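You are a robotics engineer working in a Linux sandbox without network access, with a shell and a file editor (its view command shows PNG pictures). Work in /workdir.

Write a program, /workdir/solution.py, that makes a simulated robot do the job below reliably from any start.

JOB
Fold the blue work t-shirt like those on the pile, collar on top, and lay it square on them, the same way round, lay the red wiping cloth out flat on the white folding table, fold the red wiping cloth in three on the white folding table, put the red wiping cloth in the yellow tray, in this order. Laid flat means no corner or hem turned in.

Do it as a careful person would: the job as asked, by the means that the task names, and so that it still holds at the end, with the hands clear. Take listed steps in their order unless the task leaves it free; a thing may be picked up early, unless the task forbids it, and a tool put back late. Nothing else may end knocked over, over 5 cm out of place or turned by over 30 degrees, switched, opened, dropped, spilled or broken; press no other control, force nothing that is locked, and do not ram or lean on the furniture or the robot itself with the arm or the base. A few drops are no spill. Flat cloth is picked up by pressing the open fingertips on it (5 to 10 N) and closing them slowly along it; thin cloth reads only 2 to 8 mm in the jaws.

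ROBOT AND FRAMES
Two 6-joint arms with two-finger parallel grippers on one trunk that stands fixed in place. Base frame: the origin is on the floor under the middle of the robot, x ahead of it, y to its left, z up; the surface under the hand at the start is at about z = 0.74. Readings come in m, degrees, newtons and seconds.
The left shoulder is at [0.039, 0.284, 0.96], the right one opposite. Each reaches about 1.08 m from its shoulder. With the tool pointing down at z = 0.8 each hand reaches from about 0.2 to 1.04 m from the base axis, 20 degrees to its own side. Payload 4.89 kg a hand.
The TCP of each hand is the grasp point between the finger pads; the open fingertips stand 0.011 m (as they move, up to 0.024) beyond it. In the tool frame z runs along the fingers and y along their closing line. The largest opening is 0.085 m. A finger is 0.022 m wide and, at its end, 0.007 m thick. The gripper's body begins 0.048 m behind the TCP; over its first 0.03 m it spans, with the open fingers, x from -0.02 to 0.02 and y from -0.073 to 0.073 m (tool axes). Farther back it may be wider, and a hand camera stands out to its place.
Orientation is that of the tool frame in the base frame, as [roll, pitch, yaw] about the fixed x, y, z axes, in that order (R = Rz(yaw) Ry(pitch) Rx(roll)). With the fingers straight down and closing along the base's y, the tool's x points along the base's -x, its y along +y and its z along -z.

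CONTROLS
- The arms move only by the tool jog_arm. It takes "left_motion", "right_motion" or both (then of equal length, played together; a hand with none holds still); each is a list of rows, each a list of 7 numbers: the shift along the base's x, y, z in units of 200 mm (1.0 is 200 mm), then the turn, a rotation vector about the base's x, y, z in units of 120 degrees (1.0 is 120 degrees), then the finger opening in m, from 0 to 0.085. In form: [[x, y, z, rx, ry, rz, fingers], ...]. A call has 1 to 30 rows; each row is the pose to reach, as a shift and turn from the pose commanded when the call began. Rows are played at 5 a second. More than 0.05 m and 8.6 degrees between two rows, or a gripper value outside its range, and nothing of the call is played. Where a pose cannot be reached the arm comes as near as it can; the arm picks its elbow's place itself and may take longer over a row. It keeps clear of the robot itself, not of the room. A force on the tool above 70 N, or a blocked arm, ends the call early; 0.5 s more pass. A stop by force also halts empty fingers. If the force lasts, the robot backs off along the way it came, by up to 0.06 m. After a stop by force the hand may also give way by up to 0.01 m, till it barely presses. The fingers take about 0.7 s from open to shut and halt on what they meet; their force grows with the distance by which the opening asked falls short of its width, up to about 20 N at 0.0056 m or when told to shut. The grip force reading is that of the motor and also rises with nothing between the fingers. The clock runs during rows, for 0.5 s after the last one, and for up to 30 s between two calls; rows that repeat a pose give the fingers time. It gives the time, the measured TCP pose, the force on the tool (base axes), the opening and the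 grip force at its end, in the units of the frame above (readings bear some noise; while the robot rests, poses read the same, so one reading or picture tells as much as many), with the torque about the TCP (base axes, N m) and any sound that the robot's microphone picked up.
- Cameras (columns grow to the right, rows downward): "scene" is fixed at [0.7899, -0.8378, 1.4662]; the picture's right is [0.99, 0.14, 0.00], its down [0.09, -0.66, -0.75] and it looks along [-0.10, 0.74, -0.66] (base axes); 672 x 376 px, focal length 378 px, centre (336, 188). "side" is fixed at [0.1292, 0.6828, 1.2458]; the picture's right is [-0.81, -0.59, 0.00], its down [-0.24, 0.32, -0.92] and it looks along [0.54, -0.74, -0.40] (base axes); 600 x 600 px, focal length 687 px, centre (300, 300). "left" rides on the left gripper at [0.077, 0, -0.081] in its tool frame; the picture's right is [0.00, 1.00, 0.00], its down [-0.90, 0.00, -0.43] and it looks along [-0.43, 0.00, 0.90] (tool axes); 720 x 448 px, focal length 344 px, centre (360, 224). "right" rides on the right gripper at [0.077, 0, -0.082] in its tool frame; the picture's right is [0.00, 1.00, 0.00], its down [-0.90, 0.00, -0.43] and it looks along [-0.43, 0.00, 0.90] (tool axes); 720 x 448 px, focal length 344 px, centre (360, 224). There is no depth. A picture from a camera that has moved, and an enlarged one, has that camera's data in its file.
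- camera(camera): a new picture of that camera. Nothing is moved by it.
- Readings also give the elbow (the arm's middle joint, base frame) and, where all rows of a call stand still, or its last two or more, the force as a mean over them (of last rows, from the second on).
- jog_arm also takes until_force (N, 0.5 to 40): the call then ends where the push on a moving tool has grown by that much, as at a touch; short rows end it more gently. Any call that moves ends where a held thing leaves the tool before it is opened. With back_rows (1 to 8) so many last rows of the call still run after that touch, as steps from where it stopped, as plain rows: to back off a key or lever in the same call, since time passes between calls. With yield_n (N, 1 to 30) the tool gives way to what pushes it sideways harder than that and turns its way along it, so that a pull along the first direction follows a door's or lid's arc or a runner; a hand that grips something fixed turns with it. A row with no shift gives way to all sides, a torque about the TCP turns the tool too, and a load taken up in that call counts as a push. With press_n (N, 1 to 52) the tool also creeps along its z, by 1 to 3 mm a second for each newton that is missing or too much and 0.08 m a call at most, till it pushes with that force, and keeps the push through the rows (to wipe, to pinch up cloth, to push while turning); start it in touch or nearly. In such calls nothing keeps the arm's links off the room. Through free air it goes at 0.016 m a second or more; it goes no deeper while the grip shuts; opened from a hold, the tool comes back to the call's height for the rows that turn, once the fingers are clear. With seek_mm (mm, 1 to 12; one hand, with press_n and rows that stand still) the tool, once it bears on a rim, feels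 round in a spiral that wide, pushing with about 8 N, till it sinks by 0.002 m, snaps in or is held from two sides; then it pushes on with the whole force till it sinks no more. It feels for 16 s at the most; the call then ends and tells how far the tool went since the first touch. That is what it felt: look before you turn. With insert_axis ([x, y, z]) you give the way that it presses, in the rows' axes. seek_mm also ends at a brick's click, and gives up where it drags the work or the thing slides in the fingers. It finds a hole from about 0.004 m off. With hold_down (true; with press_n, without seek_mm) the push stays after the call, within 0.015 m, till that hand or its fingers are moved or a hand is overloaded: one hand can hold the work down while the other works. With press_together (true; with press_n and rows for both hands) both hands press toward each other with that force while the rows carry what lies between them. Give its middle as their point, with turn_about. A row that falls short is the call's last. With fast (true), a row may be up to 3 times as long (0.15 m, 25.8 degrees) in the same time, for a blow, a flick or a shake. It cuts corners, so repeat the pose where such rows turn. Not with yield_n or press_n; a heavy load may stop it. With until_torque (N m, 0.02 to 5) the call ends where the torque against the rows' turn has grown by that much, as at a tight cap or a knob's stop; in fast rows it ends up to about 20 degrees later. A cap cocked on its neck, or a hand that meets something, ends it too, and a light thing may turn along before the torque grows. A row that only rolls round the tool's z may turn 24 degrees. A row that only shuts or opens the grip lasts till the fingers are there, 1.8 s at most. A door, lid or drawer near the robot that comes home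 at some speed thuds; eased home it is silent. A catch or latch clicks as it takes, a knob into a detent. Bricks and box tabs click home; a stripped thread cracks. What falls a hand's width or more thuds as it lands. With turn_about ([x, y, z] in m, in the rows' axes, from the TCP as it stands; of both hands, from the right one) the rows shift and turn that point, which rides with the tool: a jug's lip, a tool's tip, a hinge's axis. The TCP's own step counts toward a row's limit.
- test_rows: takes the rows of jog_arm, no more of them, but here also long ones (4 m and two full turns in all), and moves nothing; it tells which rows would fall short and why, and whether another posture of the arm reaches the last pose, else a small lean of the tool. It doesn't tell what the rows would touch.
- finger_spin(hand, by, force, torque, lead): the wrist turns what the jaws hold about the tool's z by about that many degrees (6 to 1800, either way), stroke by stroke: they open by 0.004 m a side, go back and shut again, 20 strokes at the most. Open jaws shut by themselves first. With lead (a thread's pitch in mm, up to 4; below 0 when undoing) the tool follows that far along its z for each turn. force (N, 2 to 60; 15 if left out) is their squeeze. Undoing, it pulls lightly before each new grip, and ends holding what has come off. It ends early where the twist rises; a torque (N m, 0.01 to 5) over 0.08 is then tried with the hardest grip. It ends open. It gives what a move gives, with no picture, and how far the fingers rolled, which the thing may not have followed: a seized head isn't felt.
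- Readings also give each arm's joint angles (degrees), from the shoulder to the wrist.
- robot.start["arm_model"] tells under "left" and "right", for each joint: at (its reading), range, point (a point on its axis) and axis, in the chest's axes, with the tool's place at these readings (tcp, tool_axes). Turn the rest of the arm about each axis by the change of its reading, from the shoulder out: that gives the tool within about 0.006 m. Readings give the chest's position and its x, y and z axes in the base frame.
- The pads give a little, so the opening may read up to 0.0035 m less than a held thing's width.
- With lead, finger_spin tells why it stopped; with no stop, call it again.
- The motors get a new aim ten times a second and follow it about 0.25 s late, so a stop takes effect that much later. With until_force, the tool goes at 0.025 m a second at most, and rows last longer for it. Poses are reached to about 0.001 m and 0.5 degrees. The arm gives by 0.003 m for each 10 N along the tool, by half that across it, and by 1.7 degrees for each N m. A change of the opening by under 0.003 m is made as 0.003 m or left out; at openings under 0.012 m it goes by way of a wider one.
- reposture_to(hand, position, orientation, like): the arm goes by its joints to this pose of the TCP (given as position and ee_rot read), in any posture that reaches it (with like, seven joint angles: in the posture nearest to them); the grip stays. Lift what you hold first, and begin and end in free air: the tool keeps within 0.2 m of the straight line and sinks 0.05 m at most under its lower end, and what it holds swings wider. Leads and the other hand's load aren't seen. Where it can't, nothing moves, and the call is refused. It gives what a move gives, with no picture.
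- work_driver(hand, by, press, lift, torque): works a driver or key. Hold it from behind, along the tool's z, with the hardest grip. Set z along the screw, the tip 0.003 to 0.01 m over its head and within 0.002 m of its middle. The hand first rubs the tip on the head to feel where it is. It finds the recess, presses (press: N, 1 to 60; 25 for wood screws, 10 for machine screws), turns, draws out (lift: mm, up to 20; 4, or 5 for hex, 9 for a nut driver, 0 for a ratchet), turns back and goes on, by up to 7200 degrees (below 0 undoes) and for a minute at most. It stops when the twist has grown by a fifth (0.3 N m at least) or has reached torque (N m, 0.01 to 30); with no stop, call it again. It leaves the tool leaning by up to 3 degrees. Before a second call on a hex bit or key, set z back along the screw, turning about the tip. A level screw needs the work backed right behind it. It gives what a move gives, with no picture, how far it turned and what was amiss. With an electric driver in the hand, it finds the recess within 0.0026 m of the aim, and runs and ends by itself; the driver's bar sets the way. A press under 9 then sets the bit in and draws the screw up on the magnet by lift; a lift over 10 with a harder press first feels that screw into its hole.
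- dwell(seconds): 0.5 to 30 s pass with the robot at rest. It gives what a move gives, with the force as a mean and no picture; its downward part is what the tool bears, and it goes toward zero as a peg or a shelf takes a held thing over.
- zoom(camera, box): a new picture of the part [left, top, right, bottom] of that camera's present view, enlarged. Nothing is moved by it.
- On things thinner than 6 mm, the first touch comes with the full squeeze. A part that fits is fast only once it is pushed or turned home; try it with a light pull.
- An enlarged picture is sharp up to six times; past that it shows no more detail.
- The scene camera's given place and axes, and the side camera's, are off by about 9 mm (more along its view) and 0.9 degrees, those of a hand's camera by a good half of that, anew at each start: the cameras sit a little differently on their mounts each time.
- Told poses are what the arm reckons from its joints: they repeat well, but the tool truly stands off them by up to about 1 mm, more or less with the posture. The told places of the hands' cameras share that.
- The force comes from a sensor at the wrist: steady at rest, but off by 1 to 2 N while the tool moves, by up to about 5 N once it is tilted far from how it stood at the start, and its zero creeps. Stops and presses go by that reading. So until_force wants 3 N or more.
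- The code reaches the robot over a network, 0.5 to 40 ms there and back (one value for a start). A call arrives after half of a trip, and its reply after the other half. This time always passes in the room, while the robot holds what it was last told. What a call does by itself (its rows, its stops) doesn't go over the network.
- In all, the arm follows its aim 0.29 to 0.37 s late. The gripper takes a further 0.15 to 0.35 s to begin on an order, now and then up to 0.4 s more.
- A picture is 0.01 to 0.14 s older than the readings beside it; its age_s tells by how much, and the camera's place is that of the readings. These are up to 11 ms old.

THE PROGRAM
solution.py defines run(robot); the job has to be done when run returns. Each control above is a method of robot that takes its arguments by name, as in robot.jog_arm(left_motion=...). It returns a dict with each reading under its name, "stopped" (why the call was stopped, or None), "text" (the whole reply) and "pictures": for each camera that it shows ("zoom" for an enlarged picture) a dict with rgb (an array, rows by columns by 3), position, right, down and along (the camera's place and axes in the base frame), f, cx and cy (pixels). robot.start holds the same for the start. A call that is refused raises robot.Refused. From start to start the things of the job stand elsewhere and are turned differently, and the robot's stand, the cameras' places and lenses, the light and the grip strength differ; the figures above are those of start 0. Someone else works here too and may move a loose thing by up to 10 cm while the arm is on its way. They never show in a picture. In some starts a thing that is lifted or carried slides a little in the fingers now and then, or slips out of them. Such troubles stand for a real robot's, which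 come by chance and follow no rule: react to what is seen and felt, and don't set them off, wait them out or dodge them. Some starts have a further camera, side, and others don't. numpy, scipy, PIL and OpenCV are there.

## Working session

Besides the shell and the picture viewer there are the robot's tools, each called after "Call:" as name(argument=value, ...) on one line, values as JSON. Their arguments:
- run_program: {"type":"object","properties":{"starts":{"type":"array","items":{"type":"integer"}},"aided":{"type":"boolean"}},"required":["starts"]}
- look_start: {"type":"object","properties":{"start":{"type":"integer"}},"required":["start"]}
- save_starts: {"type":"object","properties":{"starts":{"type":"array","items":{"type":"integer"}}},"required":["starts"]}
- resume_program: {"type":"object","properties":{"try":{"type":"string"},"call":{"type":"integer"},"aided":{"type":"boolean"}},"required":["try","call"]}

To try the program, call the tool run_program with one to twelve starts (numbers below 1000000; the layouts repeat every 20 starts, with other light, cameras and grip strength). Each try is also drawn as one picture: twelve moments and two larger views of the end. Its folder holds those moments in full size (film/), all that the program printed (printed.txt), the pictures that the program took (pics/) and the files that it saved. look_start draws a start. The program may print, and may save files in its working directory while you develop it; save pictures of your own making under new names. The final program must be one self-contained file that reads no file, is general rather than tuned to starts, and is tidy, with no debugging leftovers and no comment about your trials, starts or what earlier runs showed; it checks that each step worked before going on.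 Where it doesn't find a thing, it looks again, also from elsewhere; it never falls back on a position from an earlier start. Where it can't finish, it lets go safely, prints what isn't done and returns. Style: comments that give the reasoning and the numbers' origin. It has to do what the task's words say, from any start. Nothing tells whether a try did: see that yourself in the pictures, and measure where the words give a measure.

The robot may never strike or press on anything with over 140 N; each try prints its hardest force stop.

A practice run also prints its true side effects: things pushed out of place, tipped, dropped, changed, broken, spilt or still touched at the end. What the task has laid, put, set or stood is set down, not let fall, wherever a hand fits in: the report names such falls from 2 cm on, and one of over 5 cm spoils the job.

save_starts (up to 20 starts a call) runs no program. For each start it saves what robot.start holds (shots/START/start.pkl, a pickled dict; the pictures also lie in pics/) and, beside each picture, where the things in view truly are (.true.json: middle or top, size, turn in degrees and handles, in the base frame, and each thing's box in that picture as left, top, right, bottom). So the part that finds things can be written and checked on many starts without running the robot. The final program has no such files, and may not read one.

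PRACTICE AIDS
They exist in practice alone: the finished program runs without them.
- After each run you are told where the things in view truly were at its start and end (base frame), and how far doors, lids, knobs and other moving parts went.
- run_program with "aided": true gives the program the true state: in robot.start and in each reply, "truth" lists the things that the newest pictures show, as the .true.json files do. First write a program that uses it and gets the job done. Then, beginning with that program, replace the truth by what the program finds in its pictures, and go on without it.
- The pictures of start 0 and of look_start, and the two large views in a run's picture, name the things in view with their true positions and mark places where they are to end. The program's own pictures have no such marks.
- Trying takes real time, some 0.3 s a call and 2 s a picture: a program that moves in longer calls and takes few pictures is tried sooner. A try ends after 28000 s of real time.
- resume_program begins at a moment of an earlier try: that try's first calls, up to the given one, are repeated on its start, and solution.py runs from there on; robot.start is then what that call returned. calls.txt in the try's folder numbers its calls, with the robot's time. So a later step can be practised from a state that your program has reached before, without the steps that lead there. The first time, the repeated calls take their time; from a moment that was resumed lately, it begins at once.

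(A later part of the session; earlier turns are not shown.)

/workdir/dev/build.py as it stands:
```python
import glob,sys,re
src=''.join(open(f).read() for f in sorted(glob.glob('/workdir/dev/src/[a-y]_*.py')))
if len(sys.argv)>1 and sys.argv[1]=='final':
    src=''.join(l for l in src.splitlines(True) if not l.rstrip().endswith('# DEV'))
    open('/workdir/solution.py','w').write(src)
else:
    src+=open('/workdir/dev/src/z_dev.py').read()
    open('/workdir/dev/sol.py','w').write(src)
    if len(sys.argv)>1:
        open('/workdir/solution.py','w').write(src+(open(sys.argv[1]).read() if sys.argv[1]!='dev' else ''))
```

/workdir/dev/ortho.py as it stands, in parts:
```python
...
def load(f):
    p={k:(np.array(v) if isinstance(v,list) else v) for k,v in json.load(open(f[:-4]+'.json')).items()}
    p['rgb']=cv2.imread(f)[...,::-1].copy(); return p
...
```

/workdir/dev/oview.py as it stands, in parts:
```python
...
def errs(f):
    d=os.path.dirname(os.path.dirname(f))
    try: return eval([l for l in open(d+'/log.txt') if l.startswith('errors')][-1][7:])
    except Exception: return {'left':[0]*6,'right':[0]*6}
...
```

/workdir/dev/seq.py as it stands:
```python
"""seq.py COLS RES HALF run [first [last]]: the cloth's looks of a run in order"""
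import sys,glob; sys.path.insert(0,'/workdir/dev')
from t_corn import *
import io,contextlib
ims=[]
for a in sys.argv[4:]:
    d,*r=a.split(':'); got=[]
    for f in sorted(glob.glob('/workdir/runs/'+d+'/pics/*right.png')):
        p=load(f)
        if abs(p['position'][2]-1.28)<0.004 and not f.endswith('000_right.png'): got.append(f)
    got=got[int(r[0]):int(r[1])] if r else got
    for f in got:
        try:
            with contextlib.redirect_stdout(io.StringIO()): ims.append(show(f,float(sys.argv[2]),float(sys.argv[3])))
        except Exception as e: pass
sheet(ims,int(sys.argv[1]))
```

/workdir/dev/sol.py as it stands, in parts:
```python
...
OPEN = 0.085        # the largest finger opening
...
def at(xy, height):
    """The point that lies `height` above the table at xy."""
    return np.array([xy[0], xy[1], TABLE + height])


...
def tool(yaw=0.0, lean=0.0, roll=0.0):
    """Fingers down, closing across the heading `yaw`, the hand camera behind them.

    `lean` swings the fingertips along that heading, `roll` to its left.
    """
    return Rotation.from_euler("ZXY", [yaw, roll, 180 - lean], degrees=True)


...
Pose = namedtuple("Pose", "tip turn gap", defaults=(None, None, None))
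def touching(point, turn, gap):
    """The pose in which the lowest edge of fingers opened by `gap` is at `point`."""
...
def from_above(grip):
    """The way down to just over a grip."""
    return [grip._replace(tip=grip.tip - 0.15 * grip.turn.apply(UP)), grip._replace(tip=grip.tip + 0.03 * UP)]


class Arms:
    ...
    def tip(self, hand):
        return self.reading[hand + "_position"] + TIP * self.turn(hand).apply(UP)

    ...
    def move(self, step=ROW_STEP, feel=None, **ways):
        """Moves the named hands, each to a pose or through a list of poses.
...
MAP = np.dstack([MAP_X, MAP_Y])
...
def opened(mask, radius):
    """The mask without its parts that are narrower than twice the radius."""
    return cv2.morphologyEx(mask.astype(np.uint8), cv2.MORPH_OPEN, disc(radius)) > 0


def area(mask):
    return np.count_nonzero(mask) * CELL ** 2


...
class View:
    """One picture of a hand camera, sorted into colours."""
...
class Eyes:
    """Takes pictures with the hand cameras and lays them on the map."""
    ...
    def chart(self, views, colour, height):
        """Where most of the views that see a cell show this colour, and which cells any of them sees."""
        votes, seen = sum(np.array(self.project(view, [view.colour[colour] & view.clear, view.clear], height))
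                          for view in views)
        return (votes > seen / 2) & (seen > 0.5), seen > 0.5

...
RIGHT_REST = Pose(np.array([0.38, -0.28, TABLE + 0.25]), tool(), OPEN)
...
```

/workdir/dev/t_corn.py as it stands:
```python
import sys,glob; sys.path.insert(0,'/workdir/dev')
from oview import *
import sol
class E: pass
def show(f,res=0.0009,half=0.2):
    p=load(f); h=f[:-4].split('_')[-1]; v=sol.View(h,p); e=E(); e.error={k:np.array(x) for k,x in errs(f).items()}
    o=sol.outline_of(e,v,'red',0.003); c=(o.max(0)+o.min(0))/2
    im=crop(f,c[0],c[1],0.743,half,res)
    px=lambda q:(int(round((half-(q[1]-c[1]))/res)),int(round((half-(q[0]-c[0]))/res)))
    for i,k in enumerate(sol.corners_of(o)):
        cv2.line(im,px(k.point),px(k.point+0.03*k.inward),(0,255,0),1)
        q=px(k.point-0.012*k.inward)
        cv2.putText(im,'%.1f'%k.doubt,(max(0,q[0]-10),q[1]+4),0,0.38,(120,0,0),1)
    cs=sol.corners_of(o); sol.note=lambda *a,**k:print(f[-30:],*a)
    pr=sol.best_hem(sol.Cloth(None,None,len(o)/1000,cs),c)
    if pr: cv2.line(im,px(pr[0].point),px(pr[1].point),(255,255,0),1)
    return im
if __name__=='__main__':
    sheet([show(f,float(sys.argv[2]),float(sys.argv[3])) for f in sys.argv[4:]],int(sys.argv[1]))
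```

View /workdir/dev/m.png

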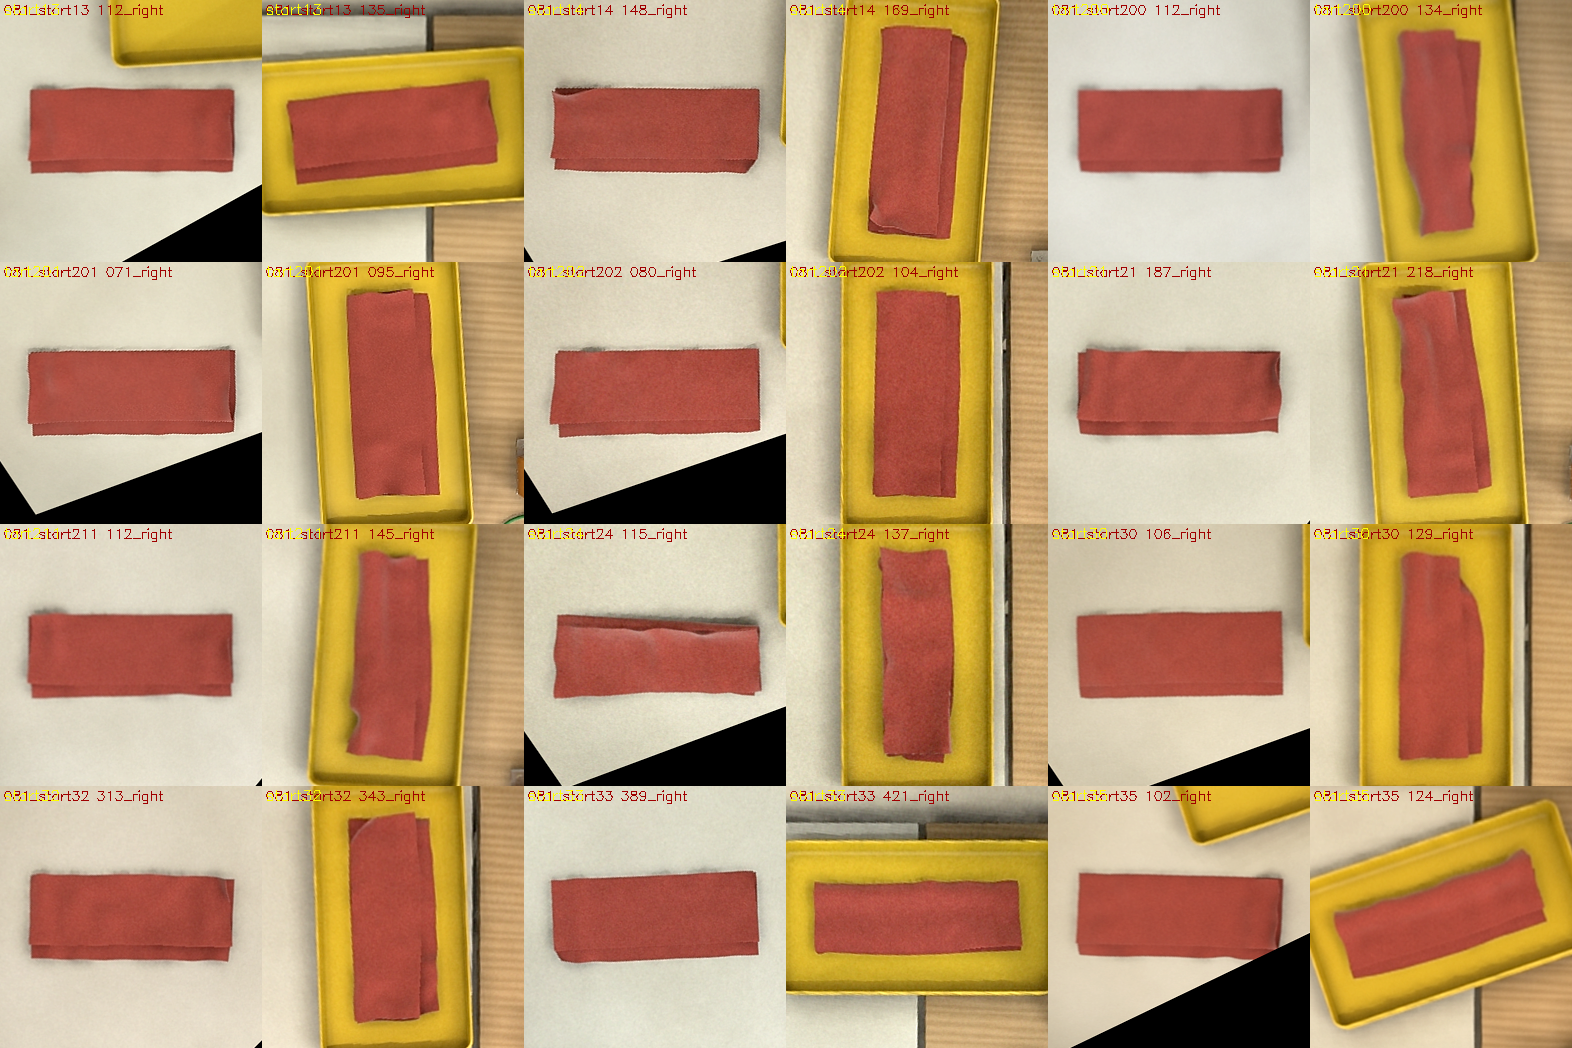

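```bash
cd /workdir; grep -n -E "TRUTH yellow|^tray" runs/081_start33/log.txt | cut -c1-200; grep -n -E "^tray" runs/08[01]_*/log.txt | awk -F: '{a[$1]=a[$1] " |" substr($3,5,18)} END{for(k in a) print k, a[k]}' | sort
```

```text
11:   TRUTH yellow tr centre [0.774, -0.465, 0.755] yaw -177.0
13:tray [ 0.774 -0.468] 93.25 0.351 0.194
414:tray [ 0.802 -0.509] 90.5 0.35 0.197
421:   TRUTH yellow tr centre [0.627, -0.1, 0.755] yaw -180.0
422:tray [ 0.628 -0.101] 90. 0.348 0.19
437:tray [ 0.628 -0.101] 90. 0.348 0.19
445:tray [ 0.803 -0.51 ] 90. 0.35 0.196
runs/080_start200/log.txt  | [ 0.834 -0.329] 6 | [ 0.834 -0.33 ] 6 | [ 0.686 -0.213] 6 | [ 0.686 -0.212] 6 | [ 0.831 -0.333] 6
runs/080_start201/log.txt  | [ 0.688 -0.457] 3
runs/080_start202/log.txt  | [ 0.754 -0.345] 0
runs/080_start203/log.txt  | [ 0.805 -0.246] 0 | [ 0.805 -0.246] 0 | [ 0.681 -0.153] 0 | [ 0.68  -0.153] 0 | [ 0.805 -0.249] 0
runs/080_start204/log.txt  | [ 0.755 -0.345] 0 | [ 0.755 -0.345] 0 | [ 0.679 -0.193] 0 | [ 0.679 -0.193] 0 | [ 0.755 -0.347] 0
runs/080_start205/log.txt  | [ 0.755 -0.345] 0 | [ 0.755 -0.345] 0 | [ 0.68  -0.201] 0 | [ 0.68  -0.201] 0 | [ 0.754 -0.347] 0
runs/080_start206/log.txt  | [ 0.777 -0.335] 0 | [ 0.777 -0.335] 1 | [ 0.68  -0.201] 0 | [ 0.68  -0.201] 0 | [ 0.777 -0.336] 0
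runs/080_start207/log.txt  | [ 0.755 -0.294] 0 | [ 0.756 -0.294] 0 | [ 0.68  -0.196] 0 | [ 0.68  -0.196] 0 | [ 0.755 -0.295] 0
runs/080_start208/log.txt  | [ 0.754 -0.444] 0 | [ 0.754 -0.444] 0 | [ 0.68  -0.201] 0 | [ 0.68  -0.201] 0 | [ 0.754 -0.444] 0
runs/080_start209/log.txt  | [ 0.763 -0.476] 9 | [ 0.763 -0.476] 9 | [ 0.646 -0.099] 9 | [ 0.647 -0.099] 9 | [ 0.766 -0.477] 9
runs/080_start210/log.txt  | [ 0.805 -0.344] 0 | [ 0.805 -0.344] 0 | [ 0.681 -0.207] 0 | [ 0.681 -0.208] 0 | [ 0.804 -0.345] 0
runs/080_start211/log.txt  | [ 0.728 -0.418] - | [ 0.728 -0.418] - | [ 0.685 -0.21 ] - | [ 0.685 -0.21 ] - | [ 0.723 -0.42 ] -
runs/081_start13/log.txt  | [ 0.776 -0.467] 9 | [ 0.776 -0.467] 9 | [ 0.644 -0.098] 9 | [ 0.645 -0.098] 9 | [ 0.778 -0.467] 9
runs/081_start14/log.txt  | [ 0.875 -0.42 ] - | [ 0.876 -0.42 ] - | [ 0.688 -0.215] - | [ 0.688 -0.215] - | [ 0.869 -0.422] -
runs/081_start200/log.txt  | [ 0.834 -0.329] 6 | [ 0.834 -0.329] 6 | [ 0.686 -0.216] 6 | [ 0.686 -0.216] 6 | [ 0.832 -0.332] 6
runs/081_start201/log.txt  | [ 0.687 -0.458] 3 | [ 0.687 -0.458] 3 | [ 0.678 -0.191] 3 | [ 0.679 -0.19 ] 3 | [ 0.687 -0.459] 3
runs/081_start202/log.txt  | [ 0.755 -0.345] 0 | [ 0.754 -0.345] 0 | [ 0.681 -0.209] 0 | [ 0.681 -0.208] 0 | [ 0.754 -0.347] 0
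runs/081_start21/log.txt  | [ 0.689 -0.459] 3 | [ 0.689 -0.459] 3 | [ 0.679 -0.203] 3 | [ 0.679 -0.203] 3 | [ 0.689 -0.461] 3
runs/081_start211/log.txt  | [ 0.728 -0.418] - | [ 0.728 -0.418] - | [ 0.684 -0.209] - | [ 0.685 -0.209] - | [ 0.722 -0.42 ] -
runs/081_start24/log.txt  | [ 0.757 -0.343] 0 | [ 0.757 -0.343] 0 | [ 0.679 -0.193] 0 | [ 0.679 -0.193] 0 | [ 0.757 -0.343] 0
runs/081_start30/log.txt  | [ 0.807 -0.344] 0 | [ 0.807 -0.344] 0 | [ 0.68  -0.201] 0 | [ 0.679 -0.201] 0 | [ 0.807 -0.345] 0
runs/081_start32/log.txt  | [ 0.854 -0.295] 0 | [ 0.856 -0.304] 2 | [ 0.681 -0.205] 2 | [ 0.681 -0.205] 2 | [ 0.854 -0.305] 2
runs/081_start33/log.txt  | [ 0.774 -0.468] 9 | [ 0.802 -0.509] 9 | [ 0.628 -0.101] 9 | [ 0.628 -0.101] 9 | [ 0.803 -0.51 ] 9
runs/081_start35/log.txt  | [ 0.847 -0.373] 1 | [ 0.848 -0.373] 1 | [ 0.742 -0.1  ] 1 | [ 0.742 -0.1  ] 1 | [ 0.847 -0.373] 1
```

```bash
cd /workdir/dev; cat > traytrack.py <<'E'
import sys,glob; sys.path.insert(0,'/workdir/dev')
from oview import *
import sol
class E: pass
d=sys.argv[1]
last=None
for f in sorted(glob.glob('/workdir/runs/'+d+'/pics/*right.png')):
    p=load(f); v=sol.View('right',p); e=sol.Eyes(None); e.error={k:np.array(x) for k,x in errs(f).items()}
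    m,seen=e.chart([v],'yellow',0.03); m=sol.opened(m,0.01)&(sol.MAP_Y<-0.1)
    if sol.area(m)>0.002:
        P=sol.MAP[m]; s='%.3f %.3f'%(np.percentile(P[:,0],1),np.percentile(P[:,1],99))
        print(f[-13:-10],s,'%.3f'%sol.area(m),end=' | ')
E
python3 traytrack.py 081_start33; echo;  python3 traytrack.py 081_start32; grep -n -i -E "moved|someone" ../runs/081_start33/*.txt | head
```

```text
000 0.670 -0.300 0.060 | 009 0.680 -0.296 0.064 | 012 0.680 -0.296 0.066 | 014 0.668 -0.294 0.044 | 030 0.670 -0.286 0.038 | 039 0.670 -0.286 0.041 | 048 0.664 -0.279 0.015 | 057 0.670 -0.286 0.043 | 071 0.668 -0.282 0.033 | 080 0.670 -0.284 0.037 | 089 0.688 -0.278 0.008 | 091 0.670 -0.284 0.035 | 099 0.674 -0.290 0.057 | 111 0.670 -0.284 0.037 | 119 0.668 -0.282 0.027 | 127 0.740 -0.280 0.008 | 129 0.670 -0.284 0.034 | 137 0.674 -0.290 0.058 | 149 0.670 -0.284 0.037 | 157 0.686 -0.279 0.011 | 159 0.670 -0.286 0.039 | 166 0.674 -0.292 0.062 | 168 0.670 -0.286 0.039 | 181 0.668 -0.284 0.032 | 189 0.670 -0.284 0.032 | 191 0.666 -0.280 0.024 | 199 0.672 -0.278 0.002 | 201 0.666 -0.282 0.026 | 208 0.668 -0.290 0.048 | 210 0.666 -0.282 0.025 | 217 0.666 -0.282 0.026 | 219 0.662 -0.284 0.026 | 230 0.670 -0.284 0.037 | 238 0.670 -0.284 0.037 | 245 0.664 -0.278 0.011 | 247 0.670 -0.284 0.037 | 255 0.672 -0.294 0.060 | 266 0.668 -0.284 0.033 | 274 0.670 -0.284 0.035 | 276 0.666 -0.282 0.026 | 283 0.660 -0.278 0.003 | 285 0.666 -0.282 0.025 | 293 0.668 -0.290 0.049 | 302 0.670 -0.284 0.035 | 313 0.668 -0.284 0.034 | 315 0.666 -0.284 0.029 | 322 0.670 -0.286 0.041 | 330 0.666 -0.280 0.015 | 332 0.670 -0.286 0.040 | 339 0.674 -0.294 0.063 | 346 0.700 -0.332 0.052 | 352 0.700 -0.328 0.046 | 354 0.700 -0.332 0.052 | 364 0.696 -0.320 0.012 | 372 0.696 -0.320 0.013 | 381 0.696 -0.320 0.012 | 389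 0.692 -0.318 0.005 | 391 0.708 -0.338 0.067 | 393 0.708 -0.338 0.067 | 401 0.536 -0.102 0.032 | 403 0.532 -0.102 0.033 | 413 0.534 -0.104 0.021 | 421 0.708 -0.338 0.044 | 423 0.708 -0.338 0.044 | 
000 0.670 -0.206 0.052 | 009 0.686 -0.204 0.064 | 012 0.680 -0.202 0.042 | 022 0.680 -0.198 0.067 | 024 0.678 -0.194 0.054 | 039 0.678 -0.196 0.062 | 055 0.680 -0.196 0.066 | 064 0.678 -0.196 0.067 | 073 0.730 -0.194 0.032 | 081 0.684 -0.208 0.066 | 091 0.682 -0.204 0.068 | 103 0.680 -0.202 0.061 | 105 0.676 -0.200 0.036 | 114 0.682 -0.206 0.068 | 127 0.680 -0.202 0.061 | 135 0.682 -0.206 0.068 | 143 0.706 -0.200 0.034 | 151 0.682 -0.204 0.068 | 163 0.682 -0.204 0.065 | 171 0.680 -0.202 0.055 | 179 0.748 -0.196 0.016 | 186 0.682 -0.204 0.063 | 193 0.680 -0.204 0.061 | 195 0.680 -0.204 0.065 | 206 0.682 -0.204 0.066 | 214 0.680 -0.202 0.058 | 222 0.736 -0.198 0.018 | 229 0.680 -0.204 0.064 | 236 0.680 -0.204 0.065 | 242 0.698 -0.202 0.047 | 244 0.682 -0.204 0.061 | 255 0.680 -0.202 0.062 | 257 0.678 -0.202 0.056 | 265 0.682 -0.206 0.068 | 272 0.682 -0.200 0.040 | 279 0.682 -0.204 0.068 | 286 0.680 -0.204 0.067 | 292 0.684 -0.204 0.062 | 294 0.680 -0.204 0.067 | 304 0.680 -0.204 0.064 | 313 0.678 -0.200 0.052 | 315 0.686 -0.212 0.064 | 322 0.512 -0.112 0.064 | 324 0.512 -0.108 0.063 | 335 0.510 -0.112 0.037 | 343 0.684 -0.212 0.037 | 345 0.684 -0.212 0.037 | 
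```

```bash
cd /workdir; sed -n 326,340p runs/081_start33/calls.txt | tr '\n' ';'; echo; grep -n "" runs/081_start33/log.txt | sed -n 352,372p | cut -c1-200; echo; grep -n "" runs/081_start32/log.txt | sed -n 68,84p | cut -c1-200
```

```text
326 663.5 s camera;327 668.2 s jog_arm;328 669.3 s jog_arm;329 670.3 s jog_arm;330 673.9 s jog_arm;331 675.2 s jog_arm;332 677.2 s jog_arm;333 681.5 s jog_arm;334 681.5 s camera;335 686.8 s jog_arm;336 687.8 s jog_arm;337 691.9 s jog_arm;338 694.7 s jog_arm;339 697.2 s jog_arm;340 699.3 s jog_arm;
352:600.1 real   1 rows 10 r [ 0.59  -0.124  1.157] err 0.001 F [-0.7, -1.2, -0.6] gap 0.0851   
353:   TRUTH red wipin centre [0.552, -0.135, 0.742] own_corners [[0.431, 0.021, 0.746], [0.694, 0.002, 0.741], [0.675, -0.292, 0.741], [0.428, -0.264, 0.741]] corners [[0.417, -0.252, 0.743], [0.675,
354:cloth [ 0.553 -0.135] area 0.0761 box -4.25 0.263 0.297 fill 0.972 shade 0 corners 0.6 0.8 5.3 11.5
355:brush 1
356:603.6 real   3 rows 13 l [ 0.642 -0.043  0.771] err 0.001 F [1.1, 1.0, 1.8] gap 0.0000 r [ 0.628 -0.241  0.77 ] err 0.001 F [-0.5, -0.4, -0.2] gap 0.0000   
357:606.3 real   4 rows 10 l [0.725 0.03  0.743] err 0.001 F [0.4, 1.2, 1.4] gap 0.0000 r [ 0.699 -0.323  0.744] err 0.001 F [-1.4, 1.2, 0.0] gap 0.0000   
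358:607.5 real   2 rows  3 l [0.726 0.029 0.84 ] err 0.000 F [1.0, 0.9, 1.0] gap 0.0000 r [ 0.699 -0.324  0.84 ] err 0.000 F [0.2, -0.6, -0.5] gap 0.0000   
359:610.5 real   2 rows 11 l [0.499 0.34  0.99 ] err 0.001 F [0.6, 1.2, 0.9] gap 0.0851   
360:613.4 real   4 rows 11 r [ 0.589 -0.114  1.157] err 0.001 F [-1.1, -0.3, -0.5] gap 0.0851   
361:   TRUTH red wipin centre [0.616, -0.076, 0.742] own_corners [[0.496, 0.082, 0.745], [0.761, 0.059, 0.741], [0.737, -0.235, 0.741], [0.483, -0.207, 0.75]] corners [[0.483, -0.207, 0.75], [0.737, -
362:cloth [ 0.616 -0.077] area 0.0772 box -5. 0.265 0.297 fill 0.98 shade 0 corners 0.3 0.4 0.8 3.8
363:brush -1
364:616.3 real   3 rows 10 l [0.542 0.028 0.77 ] err 0.000 F [0.7, 1.0, 1.6] gap 0.0000 r [ 0.525 -0.168  0.77 ] err 0.000 F [-0.3, 0.1, 0.1] gap 0.0000   
365:618.9 real   5 rows 10 l [0.472 0.114 0.743] err 0.001 F [0.8, 0.7, 1.8] gap 0.0000 r [ 0.441 -0.239  0.743] err 0.000 F [-0.1, -0.6, -0.5] gap 0.0000   
366:620.1 real   2 rows  3 l [0.472 0.113 0.84 ] err 0.000 F [-0.1, 1.3, 1.1] gap 0.0000 r [ 0.441 -0.239  0.841] err 0.001 F [0.0, -0.4, -0.5] gap 0.0000   
367:622.2 real   1 rows  7 l [0.499 0.34  0.99 ] err 0.001 F [0.9, 1.8, 0.9] gap 0.0847   
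368:624.8 real   2 rows 10 r [ 0.624 -0.072  1.161] err 0.001 F [-0.6, -0.4, -0.6] gap 0.0851   
369:   TRUTH red wipin centre [0.543, -0.144, 0.742] own_corners [[0.429, 0.018, 0.745], [0.692, -0.014, 0.741], [0.658, -0.307, 0.741], [0.404, -0.271, 0.75]] corners [[0.404, -0.271, 0.75], [0.658, 
370:626.2 real   2 rows  3 r [ 0.585 -0.119  1.156] err 0.000 F [-0.4, -0.6, -1.0] gap 0.0851   
371:cloth [ 0.543 -0.145] area 0.0769 box -7.25 0.265 0.297 fill 0.979 shade 0 corners 0.5 0.8 0.9 3.8
372:round -82.75

68:128.4 real   3 rows 12 l [0.5   0.403 0.991] err 0.001 F [0.0, 0.3, 0.3] gap 0.0851 r [ 0.748 -0.073  0.762] err 0.000 F [-0.3, -0.1, 0.5] gap 0.0832   
69:129.4 real   1 rows  2 r [ 0.748 -0.073  0.732] err 0.000 F [-0.2, 0.1, 0.4] gap 0.0832   
70:130.4 real   2 rows  2 r [ 0.748 -0.074  0.729] err 0.003 F [-0.2, -0.2, 0.5] gap 0.0832 {'press_n': 4, 'insert_axis': [0, 0, -1]}  
71:132.4 real   4 rows  7 r [ 0.766 -0.192  0.729] err 0.001 F [0.0, 2.1, 4.2] gap 0.0837 {'press_n': 4, 'insert_axis': [0, 0, -1]}  
72:133.6 real   1 rows  3 r [ 0.765 -0.192  0.827] err 0.002 F [0.0, -0.6, 0.2] gap 0.0832   
73:136.2 real   4 rows 10 r [ 0.671 -0.106  1.175] err 0.001 F [-0.3, 0.0, 0.2] gap 0.0832   
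74:   TRUTH red wipin centre [0.757, -0.063, 0.742] own_corners [[0.656, -0.217, 0.741], [0.834, -0.177, 0.741], [0.869, 0.098, 0.744], [0.61, 0.058, 0.741]] corners [[0.61, 0.058, 0.741], [0.656, -0.
75:cloth [ 0.753 -0.063] area 0.0703 box 5.5 0.257 0.297 fill 0.922 shade 0 corners 0.7 2.0
76:pairs
77:138.5 real   2 rows  7 r [ 0.5   -0.279  0.989] err 0.001 F [-0.3, -0.1, 0.9] gap 0.0832   
78:142.0 real   2 rows 14 l [0.841 0.064 0.77 ] err 0.001 F [0.2, 0.4, 0.1] gap 0.0591   
79:143.0 real   1 rows  2 l [0.841 0.064 0.741] err 0.000 F [0.1, 0.4, 0.7] gap 0.0591   
80:149.8 real  11 rows  3 l [0.842 0.065 0.741] err 0.001 F [1.1, 0.3, 7.1] gap 0.0025 {'press_n': 7, 'insert_axis': [0, 0, -1]}  
81:155.4 real  14 rows 25 l [0.637 0.202 0.777] err 0.003 F [-1.8, 0.3, 0.9] gap 0.0025   
82:157.8 real   5 rows  9 r [ 0.605 -0.022  1.167] err 0.000 F [-0.2, -0.4, 0.3] gap 0.0832   
83:   TRUTH red wipin centre [0.645, 0.076, 0.755] own_corners [[0.664, -0.102, 0.741], [0.681, 0.089, 0.741], [0.618, 0.226, 0.778], [0.674, 0.081, 0.743]] corners [[0.611, 0.216, 0.774], [0.664, -0.
84:cloth [0.639 0.074] area 0.0251 box 9.5 0.11 0.337 fill 0.678 shade 0 corners 3.2 3.8 4.5 6.6 8.5
```

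```bash
cd /workdir/dev; python3 seq.py 7 0.0019 0.21 081_start33:6:34 081_start32:4:11 >/dev/null 2>&1; sed -n 44,66p ../runs/081_start32/log.txt | grep -v TRUTH | cut -c1-170
```

```text
 85.8 real   9 rows 14 l [0.793 0.168 0.75 ] err 0.000 F [-1.1, 0.0, 1.9] gap 0.0020 r [ 0.792 -0.043  0.75 ] err 0.001 F [0.6, 1.1, 0.1] gap 0.0028   
 88.5 real   5 rows 10 l [0.852 0.167 0.742] err 0.001 F [-1.2, 0.5, 0.5] gap 0.0400 r [ 0.853 -0.045  0.743] err 0.001 F [-0.3, 0.8, -0.8] gap 0.0403   
 91.2 real   2 rows  7 l [0.852 0.167 0.843] err 0.001 F [-1.5, 0.5, 0.7] gap 0.0599 r [ 0.853 -0.044  0.843] err 0.001 F [0.1, 0.3, -0.5] gap 0.0605   
 93.8 real   2 rows 10 l [0.5   0.402 0.989] err 0.001 F [0.1, 0.4, 0.6] gap 0.0851   
 96.8 real   2 rows 11 r [0.598 0.006 1.175] err 0.001 F [0.0, -0.3, -0.2] gap 0.0832   
cloth [0.733 0.048] area 0.0694 box 8. 0.261 0.289 fill 0.92 shade 0 corners 0.5 1.1 2.0 2.1
smooth
101.6 real   4 rows 20 r [ 0.5   -0.278  0.99 ] err 0.000 F [-0.4, 0.3, 0.5] gap 0.0832 l [0.628 0.037 0.763] err 0.001 F [-0.2, 0.3, 1.0] gap 0.0851   
102.6 real   1 rows  2 l [0.627 0.037 0.732] err 0.001 F [-0.4, 0.1, 0.8] gap 0.0851   
103.6 real   1 rows  2 l [0.628 0.037 0.731] err 0.001 F [-0.6, 0.1, 0.9] gap 0.0851 {'press_n': 4, 'insert_axis': [0, 0, -1]}  
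105.6 real   2 rows  7 l [0.509 0.021 0.727] err 0.004 F [2.7, 1.2, 5.2] gap 0.0851 {'press_n': 4, 'insert_axis': [0, 0, -1]}  
109.0 real   2 rows 13 l [0.499 0.402 0.988] err 0.003 F [0.0, 0.3, 0.7] gap 0.0851   
111.4 real   2 rows  9 r [0.581 0.01  1.167] err 0.001 F [-0.1, -0.4, 0.2] gap 0.0832   
cloth [0.732 0.048] area 0.0695 box 8. 0.261 0.29 fill 0.919 shade 0 corners 0.7 1.3 1.9 2.2
smooth
116.2 real   3 rows 19 r [ 0.5   -0.278  0.99 ] err 0.001 F [0.0, 0.0, 0.2] gap 0.0832 l [0.713 0.168 0.762] err 0.001 F [0.0, 0.6, 0.9] gap 0.0851   
117.2 real   1 rows  2 l [0.713 0.168 0.733] err 0.001 F [-0.2, 0.2, 1.0] gap 0.0851   
118.2 real   1 rows  2 l [0.713 0.169 0.731] err 0.002 F [-0.2, 0.3, 1.2] gap 0.0851 {'press_n': 4, 'insert_axis': [0, 0, -1]}  
120.0 real   2 rows  6 l [0.697 0.288 0.726] err 0.005 F [-0.5, -0.7, 2.1] gap 0.0851 {'press_n': 4, 'insert_axis': [0, 0, -1]}  
122.6 real   2 rows 10 l [0.5   0.402 0.988] err 0.002 F [0.0, 0.2, 0.4] gap 0.0851   
125.2 real   1 rows 10 r [0.582 0.052 1.189] err 0.000 F [0.2, 0.4, 0.1] gap 0.0832   
cloth [0.733 0.048] area 0.0695 box 8.25 0.261 0.289 fill 0.921 shade 0 corners 0.8 1.1 1.6 2.1
```

View /workdir/dev/m.png

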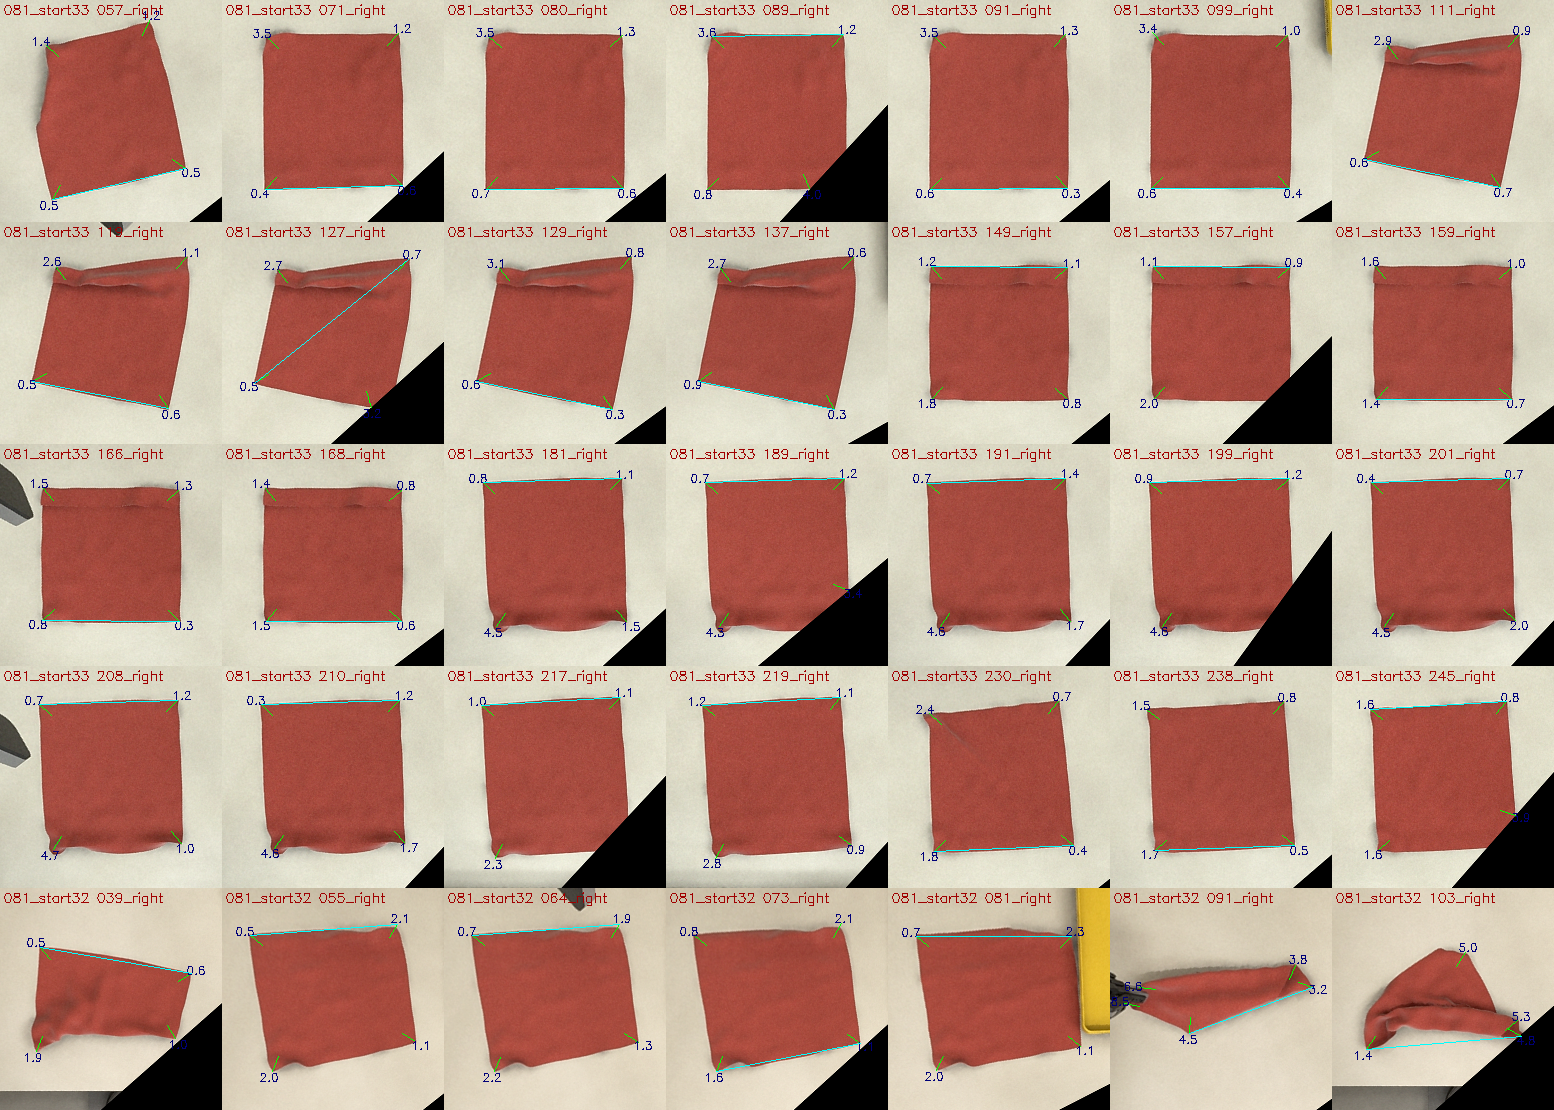

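```bash
cd /workdir/dev; cat > slid.py <<'E'
import glob,re,sys
import numpy as np
out=[]
for d in sorted(sum((glob.glob('/workdir/runs/%s_*'%a) for a in sys.argv[1:]),[])):
    L=open(d+'/log.txt').read().splitlines(); last=None; pend=False
    for l in L:
        m=re.match(r'cloth \[([^\]]*)\]',l)
        if l.startswith('smooth'): pend=True; F=[]
        if pend and 'press_n' in l: F.append(re.findall(r'F \[[^,]*,[^,]*, ([^\]]*)\]',l)[0])
        if m:
            p=np.array(m[1].split(),float)
            if pend: out.append((np.linalg.norm(p-last),F)); pend=False
            last=p
d=np.array([o[0] for o in out]); print(len(d),np.histogram(d,[0,0.01,0.03,0.06,0.09,0.11,0.2])[0], 'F before slide',np.percentile([float(o[1][-2]) for o in out],[5,25,50,75,95]))
E
python3 slid.py 072 079 080 081
cat > e16.py <<'E'

@guarded
def run(arms, eyes):
    arms.move(right=RIGHT_REST)
    for force, gap, up in ((4, OPEN, 0.006), (7, 0.05, 0.005)):
        for rows in (1, 2, 4, 6, 10):
            g = touching(at((0.55, 0.15), up), tool(), gap)
            arms.move(left=from_above(g)[1]); arms.move(step=0.025, left=g)
            t = arms.reading['clock']; f0 = arms.reading['left_wrist_force'][2]
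            arms.move(feel=dict(press_n=force, insert_axis=[0, 0, -1]), left=[Pose()] * rows)
            print(force, rows, 'dt %.1f' % (arms.reading['clock'] - t), 'dz %.4f' % (arms.tip('left')[2] - g.tip[2]), f0, arms.reading['left_wrist_force'][2])
E
python3 build.py e16.py
```

```text
278 [ 39   0   1  22 128  88] F before slide [-0.4  0.1  0.5  0.8  1.6]
```

Call:
run_program(starts=[32], aided=true)

```text
start 32: the program ran to its end; ended at 37 s after 31 calls; force stops 0; side effects: work tee is still touched; picture: runs/082_start32/film.png
truly, at the start (base frame, m): blue work t-shirt middle [0.718, 0.21, 0.742], its own corners (two of the hem, then the upper outer ends) [[0.351, 0.459, 0.742], [0.351, -0.039, 0.742], [0.9, -0.152, 0.741], [0.9, 0.572, 0.741]], the middle of its top edge [1.032, 0.21, 0.742], 100% lying open; red wiping cloth middle [0.582, -0.16, 0.757], its own corners [[0.522, -0.105, 0.741], [0.476, -0.196, 0.741], [0.714, -0.207, 0.773], [0.578, -0.05, 0.741]], 33% lying open; white folding table top [0.705, 0.212, 0.74], turned 90.0 degrees; wiper tray top [0.855, -0.295, 0.744], turned -90.0 degrees; yellow tray middle [0.855, -0.295, 0.755], turned -90.0 degrees; green plug middle [0.461, -0.528, 0.747], turned 90.0 degrees; green lead middle [0.571, -0.56, 0.743]
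truly, at the end (base frame, m): blue work t-shirt middle [0.718, 0.21, 0.742], its own corners (two of the hem, then the upper outer ends) [[0.351, 0.458, 0.742], [0.351, -0.038, 0.742], [0.901, -0.152, 0.741], [0.9, 0.572, 0.741]], the middle of its top edge [1.032, 0.21, 0.742], 100% lying open; red wiping cloth middle [0.582, -0.16, 0.757], its own corners [[0.522, -0.105, 0.741], [0.476, -0.196, 0.741], [0.714, -0.207, 0.773], [0.578, -0.05, 0.741]], 33% lying open; white folding table top [0.705, 0.212, 0.74], turned 90.0 degrees; wiper tray top [0.855, -0.295, 0.744], turned -90.0 degrees; green plug middle [0.461, -0.528, 0.747], turned 90.0 degrees; green plug middle [0.461, -0.592, 0.747], turned 90.0 degrees; green lead middle [0.571, -0.56, 0.743]
4 1 dt 0.8 dz -0.0018 0.3 0.0
4 2 dt 1.0 dz -0.0020 0.5 0.5
4 4 dt 1.3 dz -0.0037 0.5 5.1
4 6 dt 1.8 dz -0.0036 0.2 3.7
4 10 dt 2.5 dz -0.0039 0.2 5.4
7 1 dt 0.8 dz -0.0018 0.7 1.6
7 2 dt 1.0 dz -0.0024 0.4 6.9
7 4 dt 1.4 dz -0.0027 0.5 7.2
7 6 dt 1.8 dz -0.0024 0.4 7.5
7 10 dt 2.6 dz -0.0024 0.7 8.0
```

```bash
cd /workdir; python3 dev/cl.py runs/06[4-9]_* runs/07* runs/08[01]* | grep -oE "[0-9]{3}c[0-9.]+\([0-9]+\)" | sed -E 's/[c()]/ /g' > /tmp/dd.txt; python3 - <<'E'
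import numpy as np
a=np.loadtxt('/tmp/dd.txt'); print(len(a))
for lo,hi in ((735,745),(745,755),(755,780)):
    for d0,d1 in ((0,1.5),(1.5,2.4),(2.4,3),(3,3.7),(3.7,4.5),(4.5,20)):
        m=(a[:,0]>=lo)&(a[:,0]<hi)&(a[:,1]>=d0)&(a[:,1]<d1)
        print(lo,hi,d0,d1,m.sum(),np.sort(a[m,2]).astype(int)[::max(1,m.sum()//14)] , a[m,2].max() if m.any() else '')
E
```

```text
580
735 745 0 1.5 7 [ 9  9 11 13 13 15 15] 15.0
735 745 1.5 2.4 29 [ 8 10 10 11 11 12 12 13 13 14 14 15 17 28 73] 73.0
735 745 2.4 3 15 [10 14 14 14 15 17 23 24 25 43 43 43 45 45 57] 57.0
735 745 3 3.7 24 [14 19 21 22 25 25 25 26 30 34 36 37 39 40 41 43 43 43 45 55 59 67 74 78] 78.0
735 745 3.7 4.5 19 [14 16 16 20 24 27 27 32 32 33 33 34 37 38 43 46 50 78 79] 79.0
735 745 4.5 20 39 [22 23 23 24 25 25 26 26 27 27 28 28 28 30 32 34 41 42 45 81] 81.0
745 755 0 1.5 33 [ 4  5  5  5  6  6  7  9  9  9  9 10 10 11 12 13 17] 17.0
745 755 1.5 2.4 67 [ 5  6  7  7  8  8  8  9  9 10 10 11 11 12 13 14 24] 29.0
745 755 2.4 3 12 [ 6  6  8  9 10 13 13 14 21 24 44 45] 45.0
745 755 3 3.7 18 [10 12 12 13 14 14 14 15 19 20 22 25 25 26 29 31 31 66] 66.0
745 755 3.7 4.5 28 [13 19 21 22 27 29 31 31 32 33 33 35 37 42] 44.0
745 755 4.5 20 27 [15 19 19 20 21 21 22 22 22 22 22 22 27 27 28 28 28 29 31 32 32 32 32 32
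 33 34 38] 38.0
755 780 0 1.5 43 [ 3  4  5  5  6  6  7  7  7  8  8 10 11 12 20] 20.0
755 780 1.5 2.4 58 [ 4  5  6  7  7  8  9  9 10 10 12 12 13 15 20] 34.0
755 780 2.4 3 22 [ 5  6  7  7  7  8  8 12 12 12 13 17 18 18 19 20 25 25 26 33 34 42] 42.0
755 780 3 3.7 37 [ 5  6 11 11 12 12 17 19 24 25 26 28 28 28 29 30 31 32 43] 43.0
755 780 3.7 4.5 22 [10 11 12 13 17 19 19 19 20 22 24 26 26 27 28 30 30 32 32 33 34 42] 42.0
755 780 4.5 20 21 [16 18 20 22 23 24 24 24 25 26 28 29 29 37 39 42 42 43 44 49 51] 51.0
```

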